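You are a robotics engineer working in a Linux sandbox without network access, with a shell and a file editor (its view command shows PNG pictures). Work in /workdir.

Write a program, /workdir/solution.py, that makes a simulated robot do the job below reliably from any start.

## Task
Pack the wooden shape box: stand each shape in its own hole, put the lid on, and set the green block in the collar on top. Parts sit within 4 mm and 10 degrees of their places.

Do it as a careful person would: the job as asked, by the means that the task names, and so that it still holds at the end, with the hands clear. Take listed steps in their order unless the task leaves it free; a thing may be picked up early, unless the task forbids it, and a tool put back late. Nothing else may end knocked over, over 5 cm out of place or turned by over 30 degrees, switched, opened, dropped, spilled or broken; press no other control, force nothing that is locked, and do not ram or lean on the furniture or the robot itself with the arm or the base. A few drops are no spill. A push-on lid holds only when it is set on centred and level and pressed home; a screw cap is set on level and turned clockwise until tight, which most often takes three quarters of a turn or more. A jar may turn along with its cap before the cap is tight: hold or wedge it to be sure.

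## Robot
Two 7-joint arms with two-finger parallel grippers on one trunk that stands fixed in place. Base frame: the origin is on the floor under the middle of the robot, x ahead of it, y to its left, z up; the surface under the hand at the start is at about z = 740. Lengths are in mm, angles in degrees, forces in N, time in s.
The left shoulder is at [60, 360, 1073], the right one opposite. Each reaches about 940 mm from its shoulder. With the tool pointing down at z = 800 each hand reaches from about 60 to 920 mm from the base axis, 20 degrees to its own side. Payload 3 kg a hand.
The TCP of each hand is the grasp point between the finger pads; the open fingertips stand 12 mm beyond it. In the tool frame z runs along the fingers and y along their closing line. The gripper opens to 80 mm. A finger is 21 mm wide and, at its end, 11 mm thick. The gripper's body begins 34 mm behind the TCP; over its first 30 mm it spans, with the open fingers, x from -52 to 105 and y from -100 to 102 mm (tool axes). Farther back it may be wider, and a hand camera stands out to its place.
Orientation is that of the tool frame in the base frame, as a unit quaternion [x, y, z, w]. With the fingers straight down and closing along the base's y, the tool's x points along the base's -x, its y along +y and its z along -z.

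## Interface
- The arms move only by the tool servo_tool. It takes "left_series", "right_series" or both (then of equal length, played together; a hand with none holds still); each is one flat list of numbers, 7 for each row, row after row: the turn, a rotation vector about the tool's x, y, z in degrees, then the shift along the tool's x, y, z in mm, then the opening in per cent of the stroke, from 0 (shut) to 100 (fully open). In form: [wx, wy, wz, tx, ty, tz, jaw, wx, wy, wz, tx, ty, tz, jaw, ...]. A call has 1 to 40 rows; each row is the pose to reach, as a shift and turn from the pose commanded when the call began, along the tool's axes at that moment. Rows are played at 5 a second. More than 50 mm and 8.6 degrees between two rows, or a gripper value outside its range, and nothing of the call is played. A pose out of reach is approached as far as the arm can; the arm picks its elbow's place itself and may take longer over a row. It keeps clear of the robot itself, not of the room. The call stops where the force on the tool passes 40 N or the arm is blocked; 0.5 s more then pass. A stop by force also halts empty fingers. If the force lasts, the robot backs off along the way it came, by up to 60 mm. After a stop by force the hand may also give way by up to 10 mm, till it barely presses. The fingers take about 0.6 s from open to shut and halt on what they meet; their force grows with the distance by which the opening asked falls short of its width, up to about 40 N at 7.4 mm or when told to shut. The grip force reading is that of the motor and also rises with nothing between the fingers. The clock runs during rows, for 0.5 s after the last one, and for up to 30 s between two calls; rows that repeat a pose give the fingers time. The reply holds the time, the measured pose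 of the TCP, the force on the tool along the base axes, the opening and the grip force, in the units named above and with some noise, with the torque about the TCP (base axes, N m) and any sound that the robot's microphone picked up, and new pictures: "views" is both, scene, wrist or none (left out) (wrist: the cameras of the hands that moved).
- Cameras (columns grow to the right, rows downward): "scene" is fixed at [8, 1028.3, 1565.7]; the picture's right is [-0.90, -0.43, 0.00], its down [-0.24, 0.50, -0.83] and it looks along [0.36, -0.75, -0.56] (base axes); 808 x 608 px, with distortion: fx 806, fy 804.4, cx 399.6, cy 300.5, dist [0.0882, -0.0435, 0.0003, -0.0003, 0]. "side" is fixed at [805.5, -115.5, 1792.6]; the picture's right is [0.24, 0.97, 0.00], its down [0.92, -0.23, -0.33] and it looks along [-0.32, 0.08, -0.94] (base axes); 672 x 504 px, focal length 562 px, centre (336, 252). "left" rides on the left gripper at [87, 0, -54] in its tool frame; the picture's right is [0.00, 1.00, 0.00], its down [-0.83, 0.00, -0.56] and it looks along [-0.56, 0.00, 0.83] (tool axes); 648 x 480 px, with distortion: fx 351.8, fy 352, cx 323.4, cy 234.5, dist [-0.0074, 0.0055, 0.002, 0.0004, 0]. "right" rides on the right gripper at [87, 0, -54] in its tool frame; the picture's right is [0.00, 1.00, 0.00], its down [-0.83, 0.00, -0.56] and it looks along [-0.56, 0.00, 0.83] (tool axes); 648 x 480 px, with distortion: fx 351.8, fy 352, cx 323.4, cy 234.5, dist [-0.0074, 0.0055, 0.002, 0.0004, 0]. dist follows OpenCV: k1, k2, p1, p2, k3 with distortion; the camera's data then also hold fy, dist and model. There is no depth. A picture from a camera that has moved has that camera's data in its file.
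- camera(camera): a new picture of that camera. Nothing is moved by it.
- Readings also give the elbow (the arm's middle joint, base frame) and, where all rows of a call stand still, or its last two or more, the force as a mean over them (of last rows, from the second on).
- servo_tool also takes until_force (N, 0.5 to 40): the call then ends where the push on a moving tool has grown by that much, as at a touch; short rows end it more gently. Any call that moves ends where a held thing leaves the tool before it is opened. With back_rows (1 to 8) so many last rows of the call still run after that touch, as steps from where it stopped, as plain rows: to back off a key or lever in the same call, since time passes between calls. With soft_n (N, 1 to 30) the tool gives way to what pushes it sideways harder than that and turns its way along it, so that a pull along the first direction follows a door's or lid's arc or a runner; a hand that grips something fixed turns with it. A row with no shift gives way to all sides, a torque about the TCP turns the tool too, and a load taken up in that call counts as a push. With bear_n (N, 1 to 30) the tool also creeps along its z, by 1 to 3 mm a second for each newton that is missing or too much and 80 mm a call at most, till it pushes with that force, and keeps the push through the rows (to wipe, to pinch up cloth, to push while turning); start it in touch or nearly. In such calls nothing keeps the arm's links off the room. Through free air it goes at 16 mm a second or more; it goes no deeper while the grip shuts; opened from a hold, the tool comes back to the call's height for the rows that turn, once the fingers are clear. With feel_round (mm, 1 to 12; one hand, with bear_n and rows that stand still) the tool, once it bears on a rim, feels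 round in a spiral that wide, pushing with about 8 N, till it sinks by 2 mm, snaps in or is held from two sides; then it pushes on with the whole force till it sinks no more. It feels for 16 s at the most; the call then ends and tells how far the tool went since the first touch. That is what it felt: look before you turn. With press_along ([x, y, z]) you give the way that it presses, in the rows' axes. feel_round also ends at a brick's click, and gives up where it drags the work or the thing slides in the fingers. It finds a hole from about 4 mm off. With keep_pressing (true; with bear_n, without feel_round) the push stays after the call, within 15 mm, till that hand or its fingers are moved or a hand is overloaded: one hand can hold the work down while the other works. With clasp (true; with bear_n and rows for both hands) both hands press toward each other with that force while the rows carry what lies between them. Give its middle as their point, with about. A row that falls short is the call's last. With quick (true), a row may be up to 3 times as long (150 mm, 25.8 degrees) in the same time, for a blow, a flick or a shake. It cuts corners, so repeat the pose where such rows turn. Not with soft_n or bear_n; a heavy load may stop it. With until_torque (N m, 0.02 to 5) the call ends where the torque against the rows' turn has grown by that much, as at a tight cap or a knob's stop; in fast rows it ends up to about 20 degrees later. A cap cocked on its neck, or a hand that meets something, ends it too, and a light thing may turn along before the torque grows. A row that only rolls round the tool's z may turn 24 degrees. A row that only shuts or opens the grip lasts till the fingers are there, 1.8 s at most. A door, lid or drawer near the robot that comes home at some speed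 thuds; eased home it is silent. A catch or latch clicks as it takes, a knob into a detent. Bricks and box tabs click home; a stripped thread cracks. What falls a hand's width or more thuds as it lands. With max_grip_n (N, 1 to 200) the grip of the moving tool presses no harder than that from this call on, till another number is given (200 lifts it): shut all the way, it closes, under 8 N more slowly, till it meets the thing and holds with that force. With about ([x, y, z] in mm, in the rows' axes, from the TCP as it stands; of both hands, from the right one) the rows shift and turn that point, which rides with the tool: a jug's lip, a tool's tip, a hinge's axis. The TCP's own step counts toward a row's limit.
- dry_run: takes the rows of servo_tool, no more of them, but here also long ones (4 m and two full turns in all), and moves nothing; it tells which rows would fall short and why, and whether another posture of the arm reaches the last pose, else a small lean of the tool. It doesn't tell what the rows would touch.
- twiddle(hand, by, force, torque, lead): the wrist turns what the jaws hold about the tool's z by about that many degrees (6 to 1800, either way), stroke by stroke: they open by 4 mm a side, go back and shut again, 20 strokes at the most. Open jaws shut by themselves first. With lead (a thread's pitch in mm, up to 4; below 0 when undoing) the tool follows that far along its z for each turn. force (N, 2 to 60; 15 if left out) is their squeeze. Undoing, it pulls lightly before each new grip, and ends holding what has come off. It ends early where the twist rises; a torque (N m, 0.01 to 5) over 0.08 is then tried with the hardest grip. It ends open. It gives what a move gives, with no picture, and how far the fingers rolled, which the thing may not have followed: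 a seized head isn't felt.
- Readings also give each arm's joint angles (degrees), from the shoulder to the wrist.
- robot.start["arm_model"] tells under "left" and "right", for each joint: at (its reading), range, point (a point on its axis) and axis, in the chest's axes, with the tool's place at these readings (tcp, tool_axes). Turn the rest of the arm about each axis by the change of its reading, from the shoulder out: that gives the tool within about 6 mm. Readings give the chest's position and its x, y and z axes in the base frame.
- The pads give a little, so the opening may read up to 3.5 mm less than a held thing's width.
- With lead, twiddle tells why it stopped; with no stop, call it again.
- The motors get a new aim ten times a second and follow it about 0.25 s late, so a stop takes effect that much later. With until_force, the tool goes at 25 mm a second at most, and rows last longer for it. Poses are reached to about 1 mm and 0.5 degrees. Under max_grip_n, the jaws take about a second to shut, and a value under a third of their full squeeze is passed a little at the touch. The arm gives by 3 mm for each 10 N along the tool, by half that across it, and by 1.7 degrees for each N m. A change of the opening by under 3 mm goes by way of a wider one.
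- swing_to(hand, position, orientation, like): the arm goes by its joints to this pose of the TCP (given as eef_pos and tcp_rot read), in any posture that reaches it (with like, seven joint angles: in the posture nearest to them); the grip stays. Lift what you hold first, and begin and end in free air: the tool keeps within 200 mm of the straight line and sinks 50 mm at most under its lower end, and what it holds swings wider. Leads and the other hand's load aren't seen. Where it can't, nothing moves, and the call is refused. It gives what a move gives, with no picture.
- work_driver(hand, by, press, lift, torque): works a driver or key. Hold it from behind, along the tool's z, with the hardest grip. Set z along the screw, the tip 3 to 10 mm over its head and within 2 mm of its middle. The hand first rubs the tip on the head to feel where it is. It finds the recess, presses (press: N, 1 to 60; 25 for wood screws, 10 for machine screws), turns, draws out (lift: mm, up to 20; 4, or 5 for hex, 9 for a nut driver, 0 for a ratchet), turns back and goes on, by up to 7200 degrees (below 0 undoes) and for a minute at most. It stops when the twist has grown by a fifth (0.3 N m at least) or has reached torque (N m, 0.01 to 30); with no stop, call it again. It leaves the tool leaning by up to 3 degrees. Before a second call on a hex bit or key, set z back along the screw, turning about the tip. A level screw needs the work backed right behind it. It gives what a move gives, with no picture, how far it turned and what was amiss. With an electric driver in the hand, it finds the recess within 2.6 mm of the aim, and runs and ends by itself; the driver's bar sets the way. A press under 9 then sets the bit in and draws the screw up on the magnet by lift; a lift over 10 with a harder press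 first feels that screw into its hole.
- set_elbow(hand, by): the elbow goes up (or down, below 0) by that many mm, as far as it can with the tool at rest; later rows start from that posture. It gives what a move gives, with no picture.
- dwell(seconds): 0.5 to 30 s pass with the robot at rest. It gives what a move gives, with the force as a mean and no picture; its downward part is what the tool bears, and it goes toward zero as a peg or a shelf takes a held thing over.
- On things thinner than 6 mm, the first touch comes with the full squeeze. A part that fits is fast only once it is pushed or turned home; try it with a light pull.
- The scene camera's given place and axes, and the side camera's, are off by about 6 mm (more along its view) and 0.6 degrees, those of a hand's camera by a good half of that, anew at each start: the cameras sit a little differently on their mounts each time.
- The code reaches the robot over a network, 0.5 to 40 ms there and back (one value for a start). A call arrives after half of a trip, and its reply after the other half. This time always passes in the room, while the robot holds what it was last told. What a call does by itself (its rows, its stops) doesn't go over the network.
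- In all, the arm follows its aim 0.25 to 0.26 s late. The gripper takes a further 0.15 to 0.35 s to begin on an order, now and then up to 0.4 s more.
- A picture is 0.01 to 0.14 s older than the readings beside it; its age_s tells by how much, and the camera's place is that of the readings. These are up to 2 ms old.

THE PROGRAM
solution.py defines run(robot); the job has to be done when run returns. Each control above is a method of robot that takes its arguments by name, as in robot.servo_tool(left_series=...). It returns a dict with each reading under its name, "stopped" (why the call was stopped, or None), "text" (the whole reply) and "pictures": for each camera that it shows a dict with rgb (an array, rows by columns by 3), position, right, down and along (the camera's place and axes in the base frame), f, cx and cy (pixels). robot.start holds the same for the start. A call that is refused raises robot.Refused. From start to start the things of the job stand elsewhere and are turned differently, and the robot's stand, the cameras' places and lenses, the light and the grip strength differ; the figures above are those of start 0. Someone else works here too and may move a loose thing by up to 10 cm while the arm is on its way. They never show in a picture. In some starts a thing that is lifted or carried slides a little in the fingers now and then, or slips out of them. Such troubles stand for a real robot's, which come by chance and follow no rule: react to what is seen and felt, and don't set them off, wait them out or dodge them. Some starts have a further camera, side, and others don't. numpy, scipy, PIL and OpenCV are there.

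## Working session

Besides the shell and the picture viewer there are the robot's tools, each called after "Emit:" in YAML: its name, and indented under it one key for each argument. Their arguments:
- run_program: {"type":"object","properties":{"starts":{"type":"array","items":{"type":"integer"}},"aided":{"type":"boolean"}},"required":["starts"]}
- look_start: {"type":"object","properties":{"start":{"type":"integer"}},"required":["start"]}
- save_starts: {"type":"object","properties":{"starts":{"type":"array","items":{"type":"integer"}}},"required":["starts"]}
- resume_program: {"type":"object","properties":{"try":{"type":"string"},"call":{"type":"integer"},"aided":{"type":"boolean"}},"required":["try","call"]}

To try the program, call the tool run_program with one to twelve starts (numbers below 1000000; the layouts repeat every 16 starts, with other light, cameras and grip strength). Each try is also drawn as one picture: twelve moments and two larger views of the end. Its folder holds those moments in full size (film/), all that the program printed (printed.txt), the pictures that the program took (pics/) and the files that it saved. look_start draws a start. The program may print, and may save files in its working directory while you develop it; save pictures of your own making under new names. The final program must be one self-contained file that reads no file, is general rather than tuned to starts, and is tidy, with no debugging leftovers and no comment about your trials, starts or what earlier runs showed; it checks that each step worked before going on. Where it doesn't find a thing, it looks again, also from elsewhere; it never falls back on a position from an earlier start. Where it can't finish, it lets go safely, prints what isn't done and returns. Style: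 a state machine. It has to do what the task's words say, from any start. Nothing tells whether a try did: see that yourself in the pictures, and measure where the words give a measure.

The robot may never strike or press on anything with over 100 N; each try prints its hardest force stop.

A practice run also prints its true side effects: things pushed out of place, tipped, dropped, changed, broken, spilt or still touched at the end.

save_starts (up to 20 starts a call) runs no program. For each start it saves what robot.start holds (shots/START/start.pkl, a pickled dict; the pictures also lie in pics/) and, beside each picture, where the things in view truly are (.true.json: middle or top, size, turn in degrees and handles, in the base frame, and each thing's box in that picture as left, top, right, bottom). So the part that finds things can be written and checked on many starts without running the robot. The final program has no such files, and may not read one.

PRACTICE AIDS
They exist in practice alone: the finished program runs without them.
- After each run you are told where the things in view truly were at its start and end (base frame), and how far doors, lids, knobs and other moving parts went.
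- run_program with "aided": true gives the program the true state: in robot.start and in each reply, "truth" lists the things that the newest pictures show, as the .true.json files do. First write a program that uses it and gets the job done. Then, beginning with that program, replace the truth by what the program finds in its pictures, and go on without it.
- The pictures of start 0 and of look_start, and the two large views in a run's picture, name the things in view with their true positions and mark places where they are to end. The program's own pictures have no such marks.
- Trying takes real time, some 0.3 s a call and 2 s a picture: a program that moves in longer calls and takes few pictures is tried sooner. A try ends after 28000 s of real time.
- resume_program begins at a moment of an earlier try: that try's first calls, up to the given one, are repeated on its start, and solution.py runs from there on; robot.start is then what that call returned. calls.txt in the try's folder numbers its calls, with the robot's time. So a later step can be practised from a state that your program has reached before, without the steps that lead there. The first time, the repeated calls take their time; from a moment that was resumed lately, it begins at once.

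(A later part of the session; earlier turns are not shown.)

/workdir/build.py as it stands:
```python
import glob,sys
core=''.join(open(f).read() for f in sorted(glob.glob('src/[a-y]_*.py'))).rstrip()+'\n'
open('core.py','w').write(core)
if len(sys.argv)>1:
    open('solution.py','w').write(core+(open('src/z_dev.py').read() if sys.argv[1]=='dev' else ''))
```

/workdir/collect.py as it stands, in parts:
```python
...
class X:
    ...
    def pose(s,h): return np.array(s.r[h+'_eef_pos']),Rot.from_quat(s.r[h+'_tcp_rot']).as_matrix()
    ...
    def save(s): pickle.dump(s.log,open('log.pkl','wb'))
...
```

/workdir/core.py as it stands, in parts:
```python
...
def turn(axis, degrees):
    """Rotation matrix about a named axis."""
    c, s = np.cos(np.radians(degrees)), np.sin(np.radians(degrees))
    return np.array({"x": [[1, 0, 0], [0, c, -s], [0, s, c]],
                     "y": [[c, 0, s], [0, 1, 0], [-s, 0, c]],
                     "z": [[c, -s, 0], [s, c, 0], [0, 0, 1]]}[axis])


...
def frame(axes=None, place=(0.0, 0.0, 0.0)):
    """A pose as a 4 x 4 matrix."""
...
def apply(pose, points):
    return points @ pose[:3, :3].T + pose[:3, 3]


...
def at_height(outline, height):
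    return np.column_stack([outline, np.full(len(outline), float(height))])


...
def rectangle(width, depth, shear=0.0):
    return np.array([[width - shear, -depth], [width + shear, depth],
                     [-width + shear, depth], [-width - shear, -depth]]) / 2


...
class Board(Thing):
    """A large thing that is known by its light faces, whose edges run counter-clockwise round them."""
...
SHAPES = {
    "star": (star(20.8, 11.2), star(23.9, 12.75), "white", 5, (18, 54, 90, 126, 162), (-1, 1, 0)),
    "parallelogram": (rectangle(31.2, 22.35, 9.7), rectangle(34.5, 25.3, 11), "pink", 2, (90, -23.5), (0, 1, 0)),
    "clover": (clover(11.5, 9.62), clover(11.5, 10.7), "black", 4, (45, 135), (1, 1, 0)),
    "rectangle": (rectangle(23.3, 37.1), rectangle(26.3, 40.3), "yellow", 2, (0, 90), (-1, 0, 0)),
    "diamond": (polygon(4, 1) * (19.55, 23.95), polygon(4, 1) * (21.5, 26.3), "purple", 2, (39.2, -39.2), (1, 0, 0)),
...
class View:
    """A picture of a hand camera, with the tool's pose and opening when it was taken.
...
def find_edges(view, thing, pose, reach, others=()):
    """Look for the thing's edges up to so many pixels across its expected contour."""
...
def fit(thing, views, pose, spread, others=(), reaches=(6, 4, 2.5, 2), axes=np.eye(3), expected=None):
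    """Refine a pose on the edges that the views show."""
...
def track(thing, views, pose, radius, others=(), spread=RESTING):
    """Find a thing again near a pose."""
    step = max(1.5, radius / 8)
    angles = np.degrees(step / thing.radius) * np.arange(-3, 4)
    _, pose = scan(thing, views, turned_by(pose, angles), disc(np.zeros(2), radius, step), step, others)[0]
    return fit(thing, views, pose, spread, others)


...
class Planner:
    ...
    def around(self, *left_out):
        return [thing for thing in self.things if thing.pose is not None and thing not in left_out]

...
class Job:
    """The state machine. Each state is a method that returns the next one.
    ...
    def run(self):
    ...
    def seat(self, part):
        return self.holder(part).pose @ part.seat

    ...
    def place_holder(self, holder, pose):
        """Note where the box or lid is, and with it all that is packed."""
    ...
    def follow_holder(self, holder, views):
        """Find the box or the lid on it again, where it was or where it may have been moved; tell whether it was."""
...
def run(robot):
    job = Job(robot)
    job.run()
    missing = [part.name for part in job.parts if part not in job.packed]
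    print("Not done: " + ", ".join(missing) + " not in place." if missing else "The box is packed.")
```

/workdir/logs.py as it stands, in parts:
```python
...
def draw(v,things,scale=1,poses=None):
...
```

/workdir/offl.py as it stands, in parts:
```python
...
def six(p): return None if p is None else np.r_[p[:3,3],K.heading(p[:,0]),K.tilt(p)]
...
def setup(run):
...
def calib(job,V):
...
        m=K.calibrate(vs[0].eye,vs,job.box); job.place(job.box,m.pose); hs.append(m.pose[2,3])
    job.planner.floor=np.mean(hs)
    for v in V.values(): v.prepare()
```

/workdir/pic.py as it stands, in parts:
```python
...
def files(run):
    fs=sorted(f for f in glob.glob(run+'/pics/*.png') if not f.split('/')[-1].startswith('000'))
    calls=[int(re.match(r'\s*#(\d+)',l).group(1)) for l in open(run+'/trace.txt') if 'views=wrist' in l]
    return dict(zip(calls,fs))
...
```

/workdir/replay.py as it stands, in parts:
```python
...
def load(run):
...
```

```bash
cd /workdir && cat offl.py t24.py t25.py tr.sh; ls runs | tail -30; grep -n "#20[0-9] " -B3 -A3 runs/014_start71/trace.txt | head -60
```

```text
import pickle,json,re,sys,time,numpy as np,cv2
from PIL import Image
import core as K, pic
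from logs import draw,crop
np.set_printoptions(precision=2,suppress=True,linewidth=200)
def six(p): return None if p is None else np.r_[p[:3,3],K.heading(p[:,0]),K.tilt(p)]
class R:
    def __init__(s,start): s.start=start
def setup(run):
    n=run.split('start')[-1]
    import os
    if os.path.exists(run+'/rec.pkl'): st=pickle.load(open(run+'/rec.pkl','rb'))[0][2]
    else: st=pickle.load(open(f'shots/{n}/start.pkl','rb'))
    job=K.Job(R(st)); fs=pic.files(run); V={}
    for l in open(run+'/trace.txt'):
        m=re.match(r'\s*#(\d+) (.) \S+ (\[.*?\]) w (\S+)',l)
        if m and int(m.group(1)) in fs:
            f=fs[int(m.group(1))]; p=json.load(open(f[:-4]+'.json')); p['rgb']=np.array(Image.open(f))[...,:3]
            arm=job.arms['left' if m.group(2)=='l' else 'right']
            V[int(m.group(1))]=v=K.View(arm.eye,p,eval(m.group(3)),float(m.group(4))); v.arm=arm
    L=list(V.values())
    for a in job.arms.values(): a.eye.balance([v for v in L[:6] if v.arm is a])
    job.overview=L[:14]
    return job,V
def calib(job,V):
    job.find_box(job.overview[:6]); job.find_leaflet(job.overview[:6]); hs=[]
    for vs in (job.overview[6:10],job.overview[10:14]):
        m=K.calibrate(vs[0].eye,vs,job.box); job.place(job.box,m.pose); hs.append(m.pose[2,3])
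    job.planner.floor=np.mean(hs)
    for v in V.values(): v.prepare()
"""moved-box search on recorded views: carry views and inspect views with a falsified belief"""
from offl import *
from multiprocessing import Pool
L=pickle.load(open('layouts.pkl','rb'))
def one(run):
    n=int(run.split('start')[1]); job,V=setup(run); calib(job,V); true=job.box.pose.copy(); rng=np.random.default_rng(n)
    job.lid.pose=L[n%16]['lid']; o=[]; last=None; st=None; names={p.name:p for p in job.parts}; t0=time.process_time(); prev=''
    for l in open(run+'/trace.txt'):
        m=re.match(r'\s*#(\d+) .*wrist',l)
        if m: last=int(m.group(1))
        m=re.match(r'([A-Z_]+) (.*?) ?\d+s',l)
        if m: st,cur=m.groups()
        m=re.match(r'  seated (.*) True',l)
        if m: job.packed.add(names[m.group(1)])
        if 'holder True' in l and st in('CARRY','INSPECT','CONFIRM'):
            vs=[V[k] for k in sorted(V) if k<=last][-2 if st=='INSPECT' else -1:]
            job.box.pose=true.copy(); h=job.box
            if job.lid in job.packed: h=job.lid; job.lid.pose=job.seat(job.lid)
            job.place_holder(h,h.pose); t=h.pose.copy()
            near=K.track(h,vs,t,4,[],K.HOLDER); ok=job.follow_holder(h,vs); d0=K.difference(h.pose,t)[0]
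            a=rng.uniform(0,6.28); job.place_holder(h,K.nudged(t,np.array([np.cos(a),np.sin(a),0,0,0,0])*rng.uniform(8,40)+(0,0,0,0,0,rng.uniform(-25,25))))
            r=job.follow_holder(h,vs); d=min((K.difference(q,t) for q in h.twins(h.pose)),key=lambda d:d[1])
            o.append(('' if ok and d0<3 else 'NEAR%s%.0f:'%(ok,d0))+('-' if not r else '+' if d[0]<4 and d[1]<1.5 else 'BAD%.0f/%.0f'%d))
    print(run,*o,'%.0fs'%(time.process_time()-t0),flush=True)
cv2.setNumThreads(1)
with Pool(2) as p: p.map(one,['runs/010_start49','runs/010_start43','runs/011_start50','runs/011_start55','runs/011_start56','runs/011_start61','runs/011_start62','runs/010_start37'],1)
job,V=setup('runs/013_start69'); calib(job,V); job.packed=set(job.shapes)-{job.shapes[1]}; job.place_holder(job.box,K.nudged(job.box.pose,np.array([-55,2,0,0,0,7.])))
print(job.follow_holder(job.box,[V[156],V[158],V[160]]),six(job.box.pose))
from offl import *
from multiprocessing import Pool
L=pickle.load(open('layouts.pkl','rb'))
def one(run):
    n=int(run.split('start')[1]); job,V=setup(run); calib(job,V); true=job.box.pose.copy()
    job.lid.pose=L[n%16]['lid']; o=[]; last=None; st=None; names={p.name:p for p in job.parts}
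    for l in open(run+'/trace.txt'):
        m=re.match(r'\s*#(\d+) .*wrist',l)
        if m: last=int(m.group(1))
        m=re.match(r'([A-Z_]+) (.*?) ?\d+s',l)
        if m: st,cur=m.groups()
        m=re.match(r'  seated (.*) True',l)
        if m: job.packed.add(names[m.group(1)])
        if 'holder True' in l and st in('CARRY','INSPECT','CONFIRM'):
            vs=[V[k] for k in sorted(V) if k<=last][-2 if st=='INSPECT' else -1:]
            job.box.pose=true.copy(); h=job.box
            if job.lid in job.packed: h=job.lid; job.lid.pose=job.seat(job.lid)
            job.place_holder(h,h.pose); t=h.pose.copy()
            if st=='CARRY': names[cur].pose=K.raised(job.seat(names[cur]),58)
            h.contents=[b for b in job.blocks if b in job.packed and job.holder(b) is h]
            m=K.track(h,vs,t,4,job.around(job.box,*job.packed),K.HOLDER)
            o.append('%.2f/%d'%(m.support,m.points))
    print(run[-2:],*o,flush=True)
cv2.setNumThreads(1)
import glob
with Pool(2) as p: p.map(one,sorted(glob.glob('runs/01[01]*')),1)
#!/bin/bash
# tr.sh RUN 'from pattern' [lines]: compact trace from the first match on
awk -v p="$2" '$0~p{f=1} f' runs/$1/trace.txt | sed -E 's/ [0-9]+MB//; s/views=wrist/v/; s/; the commanded pose.*//; s/stopped in row ([0-9]+) \((left|right) hand\):/stop\1/; s/the force on the tool changed by as much as was asked/touch/; s/\.0\b//g; s/, /,/g' | if [ -z "$4" ]; then grep -vE '^  #|  holder True|  hold (0\.[6-9]|1)'; else cat; fi | head -${3:-40} | cut -c1-150
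008_start34
008_start35
008_start36
010_start37
010_start38
010_start42
010_start43
010_start47
010_start49
011_start50
011_start55
011_start56
011_start57
011_start60
011_start61
011_start62
012_start64
012_start67
012_start68
012_start73
012_start77
013_start65
013_start66
013_start69
013_start70
013_start75
014_start71
014_start72
014_start76
014_start78
333-GRASP hexagon 149s 320MB
334-  #198 r 533.0 [421.1, -90.3, 804.1] w 46.7 F [-0.2, -0.5, 0.0] views=wrist 
335-  #199 r 535.9 [419.6, -90.1, 774.5] w 46.7 F [0.3, -0.3, -0.3] until_force=6 
336:  #200 r 537.4 [419.6, -90.1, 774.4] w 32.5 F [0.3, 0.2, -0.2] 
337:  #201 r 539.7 [419.5, -89.9, 859.5] w 32.5 F [-1.2, -0.4, -0.6] views=wrist 
338-  hold 1.0 moved [-0.2, 0.1, -0.1, 0.0, -0.0, 0.2]
339-CARRY hexagon 150s 320MB
340:  #203 r 545.5 [532.0, 60.6, 862.0] w 32.5 F [0.8, 0.8, 1.2] views=wrist 
341-  hold 1.0 moved [0.2, 0.0, -0.1, -0.0, -0.0, -0.0]
342-  holder True [590.63, 123.75, 740.46, -90.15, 0.17]
343-INSERT hexagon 150s 320MB
344:  #204 r 547.7 [527.1, 59.8, 830.9] w 32.5 F [0.2, -0.5, 0.1] views=wrist 
345-  hold 0.94 moved [0.0, -0.0, -0.0, 0.0, -0.0, 0.1]
346-  holder False [590.63, 123.75, 740.46, -90.15, 0.17]
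347:  #205 r 555.8 [526.7, 60.3, 822.6] w 32.5 F [-0.2, 0.6, -0.1] until_force=5 stopped in row 7 (right hand): the force on the tool changed by as much as was asked; the commanded pose now l
348:  #206 r 557.0 [526.7, 60.6, 822.4] w 32.5 F [0.2, -0.4, -0.4] until_force=9 stopped in row 3 (right hand): the force on the tool changed by as much as was asked; the commanded pose now l
349:  #207 r 567.1 [530.6, 60.8, 804.3] w 32.5 F [-0.4, 0.5, 0.4] bear_n=8 feel_round=4 stopped in row 3 (right hand): it sank and bears again, or is held from two sides; the commanded pose is now t
350-RELEASE hexagon 157s 320MB
351:  #208 r 568.8 [530.6, 60.8, 804.3] w 40.5 F [-0.2, 0.2, -0.3] 
352:  #209 r 570.3 [530.7, 61.3, 828.6] w 40.5 F [-0.1, -0.2, -0.3] 
353-  #210 r 571.8 [531.1, 60.9, 884.3] w 79.6 F [0.6, -0.3, -0.3] views=wrist 
354-  holder True [591.12, 123.68, 741.99, -90.23, 0.36]
355-  seated hexagon True q 0.97 sup 0.97 n 36 [-0.4, 3.3, -1.2, 0.4, 0.4]
```

```bash
cd /workdir && cat logs.py pic.py; grep -n "holder" runs/014_start71/trace.txt | cut -c1-90; python3 pic.py runs/014_start71 203 204
```

```text
import pickle,glob,numpy as np
np.set_printoptions(precision=2,suppress=True,linewidth=200)
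def load(n):
    d=glob.glob(f'runs/00[56]_start{n}')[0]
    log=pickle.load(open(d+'/log.pkl','rb'))
    T={}
    for h,r,t in log:
        for x in r.get('truth',[]): T[x['name']]=x
    return log,T
import core as K
from scipy.spatial.transform import Rotation as Rot
NAMES={'green block':'top block','lid':'shape box lid','box':'shape box','leaflet':'shape set leaflet'}
OFFS={'oval':90,'diamond':90,'clover':45}
def toolof(r,h): return K.frame(Rot.from_quat(r[h+'_tcp_rot']).as_matrix(),r[h+'_eef_pos'])
def views_of(log):
    st=log[0][1]
    eyes={h:K.Eye(toolof(st,h),st['pictures'][h]) for h in('left','right')}
    V=[]
    for h,r,t in log[1:]:
        if h in r['pictures']:
            v=K.View(eyes[h],r['pictures'][h],r[h+'_eef_pos'],r[h+'_grip_width']);v.tag=t;v.hand=h;V.append(v)
    for h in eyes: eyes[h].balance([v for v in V if v.hand==h and v.tag=='survey'])
    return eyes,V
def truepose(th,T):
    t=T[NAMES.get(th.name,th.name+' shape')];c=np.array(t['centre'],float)
    if th.name in('box','lid'): c[2]=t['foot_top_z'][0]
    if th.name=='leaflet':
        R=K.turn('z',t['yaw']+90);c=c-R[:,0]*95;c[2]=740
        return K.frame(R@K.LEAFLET_STANDING,c)
    if th.name=='star': c=c-K.turn('z',t['yaw'])[:,1]*2.0
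    return K.frame(K.turn('z',t['yaw']+OFFS.get(th.name,0)),c)
import cv2
def draw(v,things,scale=1,poses=None):
    im=cv2.resize(np.clip(v.raw*(110/v.eye.grey.mean()),0,255).astype(np.uint8),None,fx=scale,fy=scale)
    cs,_=cv2.findContours((~v.clear).astype(np.uint8),cv2.RETR_LIST,cv2.CHAIN_APPROX_NONE)
    cv2.drawContours(im,[c*scale for c in cs],-1,(0,0,255),1)
    for i,th in enumerate(things):
        pose=th.pose if poses is None else poses[i]
        if pose is None or not hasattr(th,'contour'): continue
        P,D=th.contour(K.apply(K.inverse(pose),v.camera[:3,3]))
        for u in (v.project(K.apply(pose,P))+.5)*scale-.5:
            cv2.circle(im,(int(u[0]*16),int(u[1]*16)),16,(0,255,255),-1,shift=4)
    return im

def crop(v,th,pose,r=60,scale=3,edges=None,txt=''):
    im=draw(v,[th],scale,[pose]);c=(v.project(pose[:3,3])*scale).astype(int)
    if edges is not None:
        for u in (edges.pixels+.5)*scale-.5: cv2.circle(im,(int(u[0]*16),int(u[1]*16)),16,(255,0,255),-1,shift=4)
    im=cv2.getRectSubPix(im,(2*r*scale,2*r*scale),(float(c[0]),float(c[1])));cv2.putText(im,txt,(20,20),0,.6,(255,255,0),1);return im

def scene(n):
    cal=pickle.load(open('cal.pkl','rb'))
    log,T=load(n);eyes,V=views_of(log)
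    sh,box,lid,blk,leaf,ball=K.make_things();al=sh+[blk]
    for h in eyes: eyes[h].mount=cal[n,h][0]
    for v in V: v.prepare()
    for t in al+[box,lid,leaf]: t.pose=truepose(t,T)
    return T,eyes,V,al,box,lid,leaf
"""pic.py RUN call [call...]: montage of the wrist pictures of these calls -> v/a.png"""
import sys,re,glob,numpy as np
from PIL import Image
def files(run):
    fs=sorted(f for f in glob.glob(run+'/pics/*.png') if not f.split('/')[-1].startswith('000'))
    calls=[int(re.match(r'\s*#(\d+)',l).group(1)) for l in open(run+'/trace.txt') if 'views=wrist' in l]
    return dict(zip(calls,fs))
if __name__=='__main__':
    m=files(sys.argv[1]); ims=[np.array(Image.open(m[int(c)]))[...,:3] for c in sys.argv[2:]]
    n=min(len(ims),2 if len(ims)<=4 else 3)
    while len(ims)%n: ims.append(0*ims[0])
    Image.fromarray(np.vstack([np.hstack(ims[i:i+n]) for i in range(0,len(ims),n)])).save('v/a.png')
51:  holder True [595.01, 125.32, 739.92, -90.1, 0.05]
55:  holder True [595.0, 125.27, 739.94, -90.12, 0.05]
61:  holder True [595.18, 125.41, 739.69, -90.1, 0.08]
87:  holder True [595.12, 125.19, 739.66, -90.13, 0.08]
114:  holder True [595.18, 125.24, 739.61, -90.14, 0.12]
141:  holder True [595.6, 124.98, 739.97, -90.18, 0.07]
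159:  holder True [594.62, 125.18, 740.23, -90.15, 0.06]
163:  holder True [594.57, 125.32, 739.83, -90.05, 0.13]
169:  holder True [594.67, 124.97, 740.1, -90.18, 0.11]
194:  holder True [595.06, 124.52, 740.05, -90.12, 0.06]
212:  holder True [594.88, 122.75, 740.02, -90.12, 0.16]
216:  holder True [595.0, 122.94, 740.29, -90.19, 0.32]
222:  holder True [595.32, 124.93, 739.9, -90.19, 0.12]
239:  holder True [595.05, 124.96, 739.81, -90.1, 0.05]
243:  holder True [594.89, 125.0, 739.89, -90.12, 0.01]
249:  holder True [594.74, 124.91, 739.85, -90.11, 0.03]
266:  holder True [594.95, 124.98, 739.86, -90.14, 0.04]
270:  holder True [594.93, 124.9, 740.01, -90.19, 0.07]
276:  holder True [595.01, 124.68, 739.81, -90.15, 0.09]
301:  holder True [595.37, 124.75, 739.78, -90.17, 0.09]
342:  holder True [590.63, 123.75, 740.46, -90.15, 0.17]
346:  holder False [590.63, 123.75, 740.46, -90.15, 0.17]
354:  holder True [591.12, 123.68, 741.99, -90.23, 0.36]
395:  holder True [595.01, 125.7, 740.0, -90.1, 0.31]
399:  holder True [595.17, 125.77, 739.86, -90.27, 0.26]
406:  holder True [595.14, 125.59, 739.72, -90.19, 0.27]
412:  holder True [594.94, 125.09, 739.64, -90.18, 0.08]
444:  holder False [594.94, 125.09, 739.64, -90.18, 0.08]
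474:  holder True [595.02, 125.08, 739.52, -90.18, 0.08]
532:  holder True [593.98, 125.69, 770.07, -90.03, 0.26]
550:  holder True [593.69, 126.34, 770.01, -90.01, 0.15]
554:  holder True [593.68, 126.31, 769.93, -90.01, 0.17]
560:  holder True [593.75, 126.16, 769.88, -89.98, 0.22]
565:  holder True [593.65, 125.97, 770.3, -89.99, 0.17]
```

View /workdir/v/a.png

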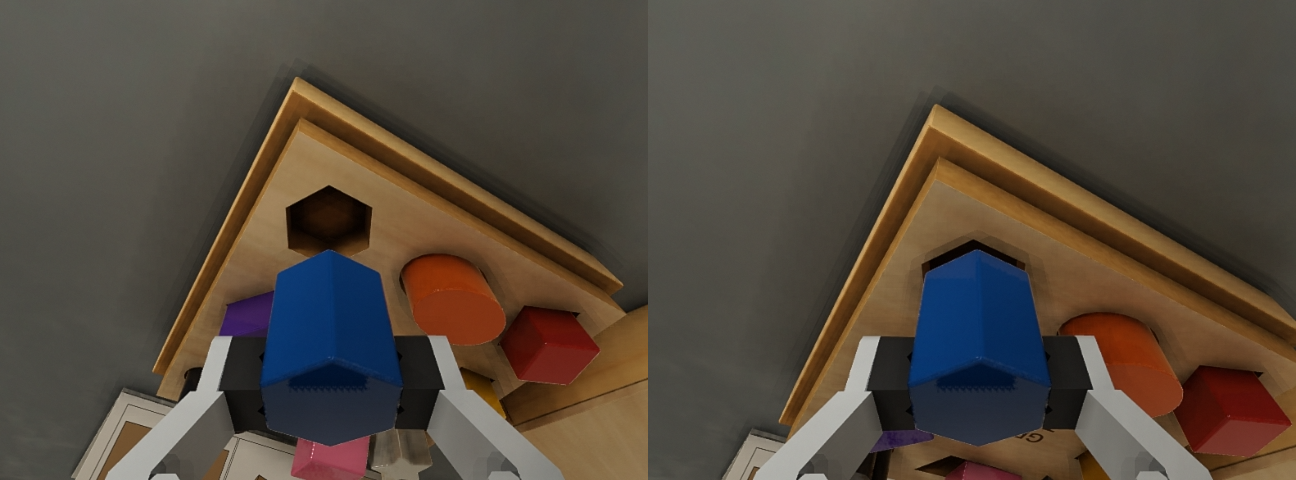

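```bash
cd /workdir && export OMP_NUM_THREADS=1 && python3 build.py && nproc && free -g | head -2 && cat > t26.py <<'EOF'
"""collect holder-tracking cases (box only): views, packed, held pose; true pose from calibration"""
from offl import *
import glob,os
from multiprocessing import Pool
L=pickle.load(open('layouts.pkl','rb'))
def cases(run):
    n=int(run.split('start')[1]); job,V=setup(run); calib(job,V); true=job.box.pose.copy()
    names={p.name:p for p in job.parts}; out=[]; last=None; above=None; packed=set()
    for l in open(run+'/trace.txt'):
        m=re.match(r'\s*#(\d+) .*wrist',l)
        if m: last=int(m.group(1))
        m=re.match(r'([A-Z_]+) (.*?) ?\d+s',l)
        if m: st,cur=m.groups()
        m=re.match(r'  seated (.*) True',l)
        if m: packed.add(m.group(1))
        if 'lid' in packed: break
        if '  holder ' in l and st in('CARRY','INSERT','RELEASE'):
            if st=='CARRY': above=last
            out.append((st,cur,[last]+([above] if st=='INSERT' else []),set(packed),l.strip()))
    return job,V,true,out
def prep(job,V,true,case):
    st,cur,ks,packed,l=case; names={p.name:p for p in job.parts}
    for p in job.parts: p.pose=None
    job.packed={names[k] for k in packed}; job.place_holder(job.box,true.copy())
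    t=names[cur]; seat=job.seat(t); v=V[ks[0]]
    t.pose=seat if st=='RELEASE' else K.frame(seat[:3,:3],v.tool[:3,3]-(0,0,15))
    return [V[k] for k in ks]
if __name__=='__main__':
    job,V,true,out=cases('runs/014_start71')
    for c in out:
        vs=prep(job,V,true,c); r=job.follow_holder(job.box,vs); print(c[:3],r,six(job.box.pose))
    c=[c for c in out if c[2][0]==203][0]; vs=prep(job,V,true,c); job.box.contents=[b for b in job.packed]
    oth=job.around(job.box,*job.packed)
    m=K.track(job.box,vs,true,4,oth,K.HOLDER); m2=K.fit(job.box,vs,true,K.HOLDER,oth); print(six(m.pose),m.support,m.points,six(m2.pose),m2.support,m2.points)
    ims=[]
    for p in (m.pose,m2.pose):
        im=draw(vs[0],[job.box],2,[p]); e=K.find_edges(vs[0],job.box,p,2,oth)
        for u,cr in zip((e.pixels+.5)*2-.5,e.crisp): cv2.circle(im,(int(u[0]),int(u[1])),2,(255,0,255) if cr else (255,0,0),-1)
        ims.append(im[100:760,250:1296])
    Image.fromarray(np.vstack(ims)).save('v/a.png')
EOF
python3 t26.py
```

```text
1
               total        used        free      shared  buff/cache   available
Mem:               3           0           3           0           0           3
('CARRY', 'star', [42]) True [595.   125.31 739.93 -90.09   0.06]
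('INSERT', 'star', [43, 42]) True [595.   125.27 739.95 -90.12   0.04]
('RELEASE', 'star', [47]) True [595.2  125.42 739.66 -90.11   0.06]
('CARRY', 'rectangle', [107]) True [594.62 125.16 740.28 -90.15   0.07]
('INSERT', 'rectangle', [108, 107]) True [594.56 125.35 739.8  -90.07   0.1 ]
('RELEASE', 'rectangle', [112]) True [594.66 124.98 740.1  -90.21   0.04]
('CARRY', 'diamond', [136]) True [594.94 124.67 739.94 -90.11   0.08]
('INSERT', 'diamond', [137, 136]) False [595.09 124.87 739.98 -90.15   0.03]
('RELEASE', 'diamond', [141]) True [595.28 124.93 739.83 -90.17   0.04]
('CARRY', 'square', [149]) True [595.   124.9  739.75 -90.13   0.06]
('INSERT', 'square', [150, 149]) True [594.87 124.99 739.88 -90.12   0.04]
('RELEASE', 'square', [154]) True [594.76 124.91 739.85 -90.11   0.02]
('CARRY', 'oval', [162]) True [594.95 124.99 739.84 -90.13   0.04]
('INSERT', 'oval', [163, 162]) True [594.87 124.94 739.9  -90.15   0.1 ]
('RELEASE', 'oval', [167]) True [595.   124.73 739.76 -90.14   0.07]
('CARRY', 'hexagon', [203]) True [590.57 123.65 740.61 -90.16   0.08]
('INSERT', 'hexagon', [204, 203]) False [595.09 124.87 739.98 -90.15   0.03]
('RELEASE', 'hexagon', [210]) True [591.21 123.51 741.85 -90.25   0.42]
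('CARRY', 'parallelogram', [234]) True [594.97 125.37 739.67 -90.16   0.12]
('INSERT', 'parallelogram', [235, 234]) True [595.14 125.54 739.7  -90.3    0.1 ]
('RELEASE', 'parallelogram', [240]) True [595.1  125.34 739.55 -90.18   0.08]
[590.57 123.65 740.61 -90.16   0.08] 0.66 100 [594.95 123.67 740.56 -90.11   0.09] 0.7525773195876289 97
```

View /workdir/v/a.png

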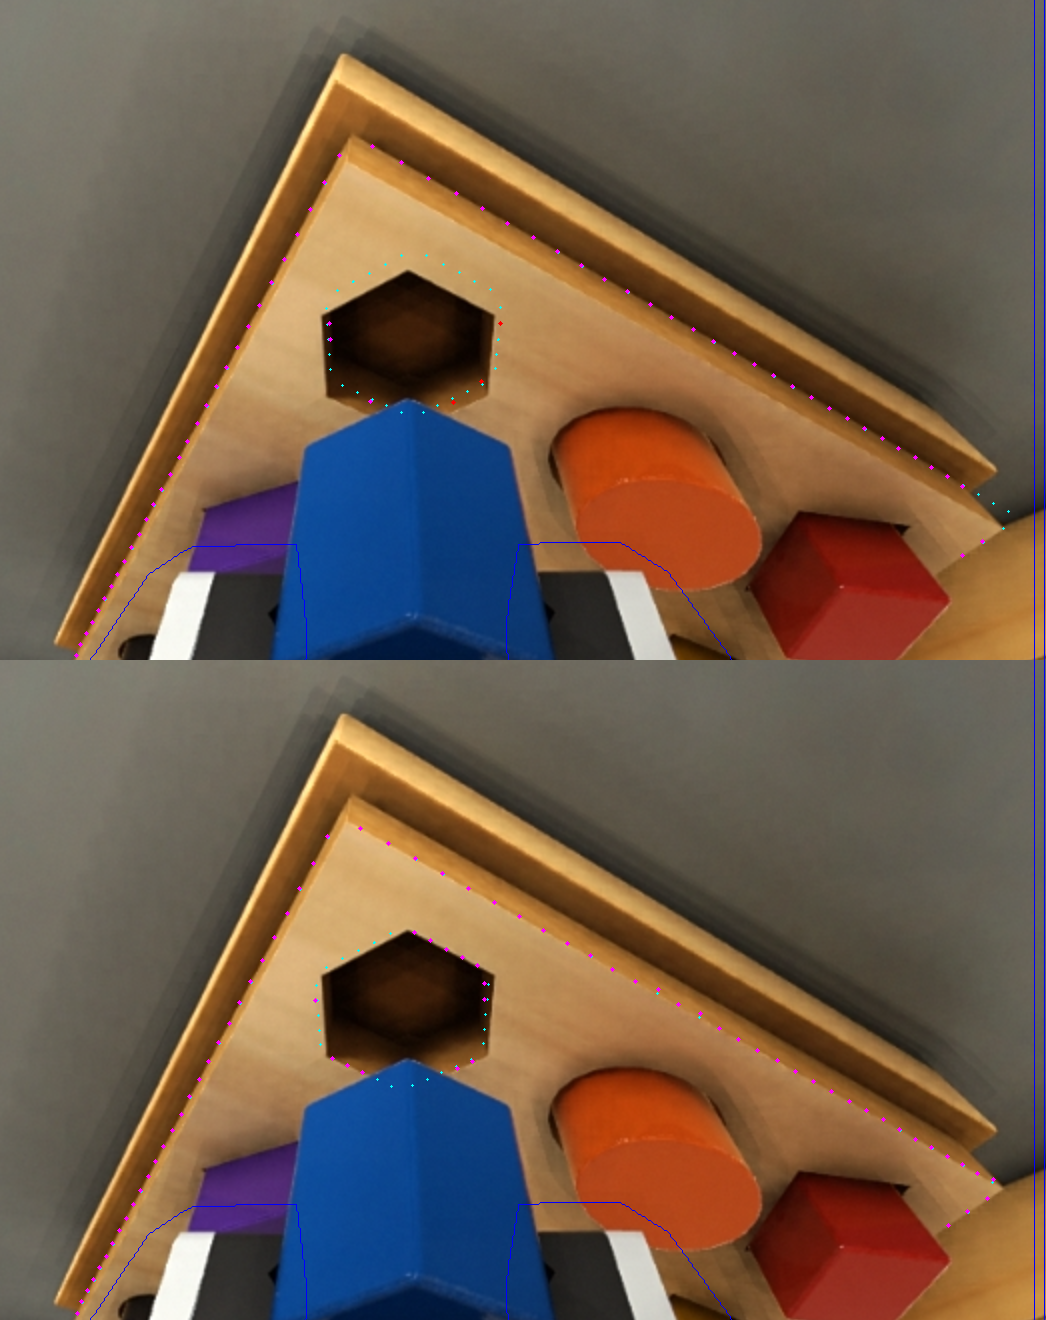

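```bash
cd /workdir && export OMP_NUM_THREADS=1 && cat > t27.py <<'EOF'
from t26 import *
out={}
for run in sorted(glob.glob('runs/01[0-4]*')):
    try: job,V,true,cs=cases(run)
    except Exception as e: print(run,e); continue
    out[run]=(true,job.floor,{s:(a.eye.mount,a.eye.grey) for s,a in job.arms.items()},cs)
    print(run,len(cs),six(true),flush=True)
pickle.dump(out,open('holdercases.pkl','wb'))
EOF
time python3 t27.py
```

```text
runs/010_start37 24 [644.8   75.06 740.02 -89.98   0.06]
runs/010_start38 24 [595.31  25.03 739.8  -90.05   0.11]
runs/010_start42 24 [595.24 175.13 739.96 -90.01   0.11]
runs/010_start43 24 [595.01  25.18 739.46 -89.94   0.05]
runs/010_start47 24 [644.91 125.26 739.93 -89.91   0.04]
runs/010_start49 24 [595.15 175.11 739.64 -90.03   0.11]
runs/011_start50 24 [595.08 175.14 739.98 -90.07   0.06]
runs/011_start55 24 [595.03 124.76 739.91 -90.01   0.07]
runs/011_start56 24 [595.16  75.19 739.93 -90.03   0.06]
runs/011_start57 21 [594.85 125.23 739.17 -90.08   0.08]
runs/011_start60 24 [595.14  25.2  740.18 -89.64   0.1 ]
runs/011_start61 24 [644.84 224.78 739.6  -89.94   0.08]
runs/011_start62 24 [595.02 175.33 740.12 -89.91   0.08]
runs/012_start64 21 [595.03  25.43 740.03 -89.71   0.14]
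runs/012_start67 21 [595.22 174.89 739.81 -90.08   0.03]
runs/012_start68 21 [594.79 174.99 739.87 -89.97   0.08]
Still running in the background as job /tmp/bash_jobs.1000/6d28b72126eb (pid 5214).
```

```bash
cd /workdir && cat > t28.py <<'EOF'
"""variants of holder tracking on the stored cases"""
from t26 import *
C=pickle.load(open('holdercases.pkl','rb'))
def load(run):
    true,floor,eyes,cs=C[run]
    job=K.Job(R(pickle.load(open(run+'/rec.pkl','rb'))[0][2])); fs=pic.files(run); V={}
    for s,(m,g) in eyes.items(): job.arms[s].eye.mount,job.arms[s].eye.grey=m,g
    job.planner.floor=floor; need={k for c in cs for k in c[2]}
    for l in open(run+'/trace.txt'):
        m=re.match(r'\s*#(\d+) (.) \S+ (\[.*?\]) w (\S+)',l)
        if m and int(m.group(1)) in need:
            f=fs[int(m.group(1))]; p=json.load(open(f[:-4]+'.json')); p['rgb']=np.array(Image.open(f))[...,:3]
            V[int(m.group(1))]=K.View(job.arms['left' if m.group(2)=='l' else 'right'].eye,p,eval(m.group(3)),float(m.group(4)))
    return job,V,true,cs
class B(K.Board):
    narrow=0
    def contour(s,eye):
        P,D=K.Board.contour(s,eye)
        if s.narrow:
            e=eye-P; w=18*(np.cross(D,K.UP)*e).sum(1)/(e[:,2]+18)
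            drop=(w>0.3)&(w<s.narrow)&(np.abs(P[:,:2]).max(1)>90)
            P,D=P[~drop],D[~drop]
        return P,D
def board(job,hs,os_,narrow=0,foot=False):
    faces=[]
    for name,(o,hole,c,sy,g,(col,row,ang)) in K.SHAPES.items():
        seat=K.frame(K.turn('z',ang),(col*64,row*64,48)); faces.append((K.apply(seat,K.at_height(hole[::-1],0)),hs))
    faces.append((K.at_height(K.rectangle(190,190),48),os_))
    b=B('box',job.box.prisms,'wood',faces,job.box.probes); b.narrow=narrow; return b
VAR={'now':(4,6,0),'dense':(2,12,0),'narrow':(4,6,8),'both':(2.5,9,8),'nowall':(2.5,9,99)}
if __name__=='__main__':
    res={k:[] for k in VAR}
    for run in C:
        job,V,true,cs=load(run); boards={k:board(job,*v) for k,v in VAR.items()}
        for c in cs:
            vs=prep(job,V,true,c); oth=job.around(job.box,*job.packed); seat={p.name:p for p in job.parts}[c[1]].seat
            for k,b in boards.items():
                b.contents=list(job.packed); b.pose=true
                m=K.track(b,vs,true,4,oth,K.HOLDER)
                res[k].append((run,c[0],c[1],c[2][0],*((m.pose@seat)-(true@seat))[:3,3],m.support,m.points))
        print(run,flush=True)
    pickle.dump(res,open('v/t28.pkl','wb'))
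EOF
sleep 420; cat /tmp/bash_jobs.1000/6d28b72126eb/stdout | tail -14
```

```text
runs/012_start64 21 [595.03  25.43 740.03 -89.71   0.14]
runs/012_start67 21 [595.22 174.89 739.81 -90.08   0.03]
runs/012_start68 21 [594.79 174.99 739.87 -89.97   0.08]
runs/012_start73 21 [594.64 125.15 739.48 -90.19   0.08]
runs/012_start77 21 [644.61 225.45 740.4  -90.03   0.12]
runs/013_start65 26 [594.86 175.08 739.85 -89.95   0.05]
runs/013_start66 24 [595.06 175.   740.03 -89.91   0.07]
runs/013_start69 28 [644.82  74.82 739.72 -89.97   0.07]
runs/013_start70 'NoneType' object is not subscriptable
runs/013_start75 23 [595.09  25.2  739.52 -89.77   0.09]
runs/014_start71 21 [595.09 124.87 739.98 -90.15   0.03]
runs/014_start72 24 [594.98  75.05 739.82 -90.11   0.03]
runs/014_start76 20 [595.02  24.82 739.15 -90.05   0.07]
runs/014_start78 22 [594.8  174.96 739.93 -89.7    0.06]
```

```bash
cd /workdir && export OMP_NUM_THREADS=1 && head -40 runs/013_start70/trace.txt | cut -c1-130; cat > t29.py <<'EOF'
import pickle,numpy as np,sys
res=pickle.load(open('v/t28.pkl','rb'))
for k,r in res.items():
    for st in ('CARRY','INSERT','RELEASE'):
        a=np.array([x[4:] for x in r if x[1]==st]); d=np.linalg.norm(a[:,:2],axis=1); ok=(a[:,3]>=.55)&(a[:,4]>=25)
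        print('%-7s %-7s n %d rejected %d  median %.2f p90 %.2f  >1.2: %d >2: %d  zrms %.2f'%(k,st,len(a),(~ok).sum(),np.median(d[ok]),np.percentile(d[ok],90),(d[ok]>1.2).sum(),(d[ok]>2).sum(),a[ok,2].std()))
ks=list(res)
if len(sys.argv)>1:
  for rows in zip(*res.values()):
    d=[np.hypot(*x[4:6]) for x in rows]
    if max(d)>float(sys.argv[1]): print(rows[0][0][5:],*rows[0][1:4],' | '.join('%.1f %.2f/%d'%(e,x[7],x[8]) for e,x in zip(d,rows)))
EOF
time python3 t28.py >/dev/null; python3 t29.py 1.5
```

```text
SURVEY  2s 137MB
  #2 l 4.4 [380.1, 479.9, 1029.3] w 79.9 F [1.0, 0.0, 0.2] 
  #4 r 6.8 [457.8, -219.1, 1027.0] w 80.2 F [0.3, 0.2, 0.3] views=wrist 
  #6 r 9.4 [651.7, -200.4, 1038.1] w 80.2 F [0.2, -0.9, -0.2] views=wrist 
  #8 r 12.0 [673.3, 0.2, 1040.2] w 80.2 F [0.6, 0.7, 0.8] views=wrist 
  #10 r 16.8 [380.3, -479.9, 1032.0] w 80.2 F [-0.2, -0.7, 0.3] 
  #12 l 19.1 [496.5, 438.4, 1052.1] w 79.9 F [-0.7, -0.9, -0.5] views=wrist 
  #14 l 22.1 [653.9, 230.4, 1039.7] w 79.9 F [-0.5, -0.1, 0.5] views=wrist 
  #16 l 24.9 [457.4, 150.8, 1026.0] w 79.9 F [0.1, 0.1, 0.3] views=wrist 
  #18 l 53.5 [314.3, 298.5, 1043.1] w 79.9 F [-0.6, -0.1, -0.9] views=wrist 
  #20 l 57.2 [671.7, 480.6, 1078.4] w 79.9 F [0.4, -0.2, 0.4] views=wrist 
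  #22 l 61.6 [567.7, -0.9, 1051.5] w 79.9 F [-0.3, -0.2, -0.1] views=wrist 
  #24 l 66.3 [380.0, 479.7, 1030.4] w 79.9 F [-0.3, 0.3, 0.6] 
  #26 r 71.1 [668.9, -9.1, 1054.1] w 80.2 F [-0.1, 0.4, -0.6] views=wrist 
  #28 r 74.7 [315.0, -98.4, 1044.6] w 80.2 F [-0.1, -0.1, 0.4] views=wrist 
  #30 r 78.7 [610.0, -420.5, 1076.8] w 80.2 F [-0.3, 0.1, 0.2] views=wrist 
CALIBRATE  96s 320MB
  #32 r 113.0 [573.7, 36.8, 930.4] w 80.2 F [0.5, 0.0, 0.1] views=wrist 
  #34 r 117.2 [610.4, 34.7, 929.7] w 80.2 F [0.0, -0.6, 0.2] views=wrist 
  #36 r 119.8 [530.2, -22.9, 939.4] w 80.2 F [-0.4, 0.6, 0.2] views=wrist 
  #38 r 124.1 [602.2, 0.7, 927.8] w 80.2 F [-0.2, -0.4, 0.7] views=wrist 
  cal 1.0 [595.07, 25.02, 740.03, -89.98, 0.06] [1.58, -1.59, -2.31]
  #40 r 130.2 [378.4, -479.7, 1029.5] w 80.2 F [-1.1, 0.0, 1.3] 
  #42 l 135.2 [599.8, 49.1, 927.4] w 79.9 F [-0.2, 0.9, 0.4] views=wrist 
  #44 l 139.4 [609.4, 15.7, 930.5] w 79.9 F [0.2, -0.7, -0.7] views=wrist 
  #46 l 142.0 [526.0, 67.8, 940.1] w 79.9 F [0.5, -0.6, 0.6] views=wrist 
  #48 l 146.2 [576.0, 11.9, 929.6] w 79.9 F [-0.2, 0.0, -0.5] views=wrist 
  cal 1.0 [595.17, 25.03, 739.56, -90.12, 0.08] [-1.83, 0.95, -2.56]
MAP  99s 320MB
  map star [461.0, -386.0, 760.0, 37.0, 0.0]
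  map parallelogram [777.0, -369.0, 760.0, 45.0, 0.0]
  map clover [404.0, 45.0, 760.0, 18.0, 0.0]
  map rectangle [606.0, -315.0, 760.0, 141.0, 0.0]
  map diamond [691.0, -148.0, 760.0, 160.0, 0.0]
  map square [699.0, -279.0, 760.0, 34.0, 0.0]
  map oval [591.0, -203.0, 760.0, 153.0, 0.0]
  map hexagon [484.0, -225.0, 760.0, 11.0, 0.0]
  map lid [574.0, 331.0, 740.0, 47.0, 0.0]
  map green block [346.0, -164.0, 760.0, 15.0, 0.0]
  map box [595.0, 25.0, 740.0, -90.0, 0.0]
Still running in the background as job /tmp/bash_jobs.1000/b821f67ffbef (pid 5252).
```

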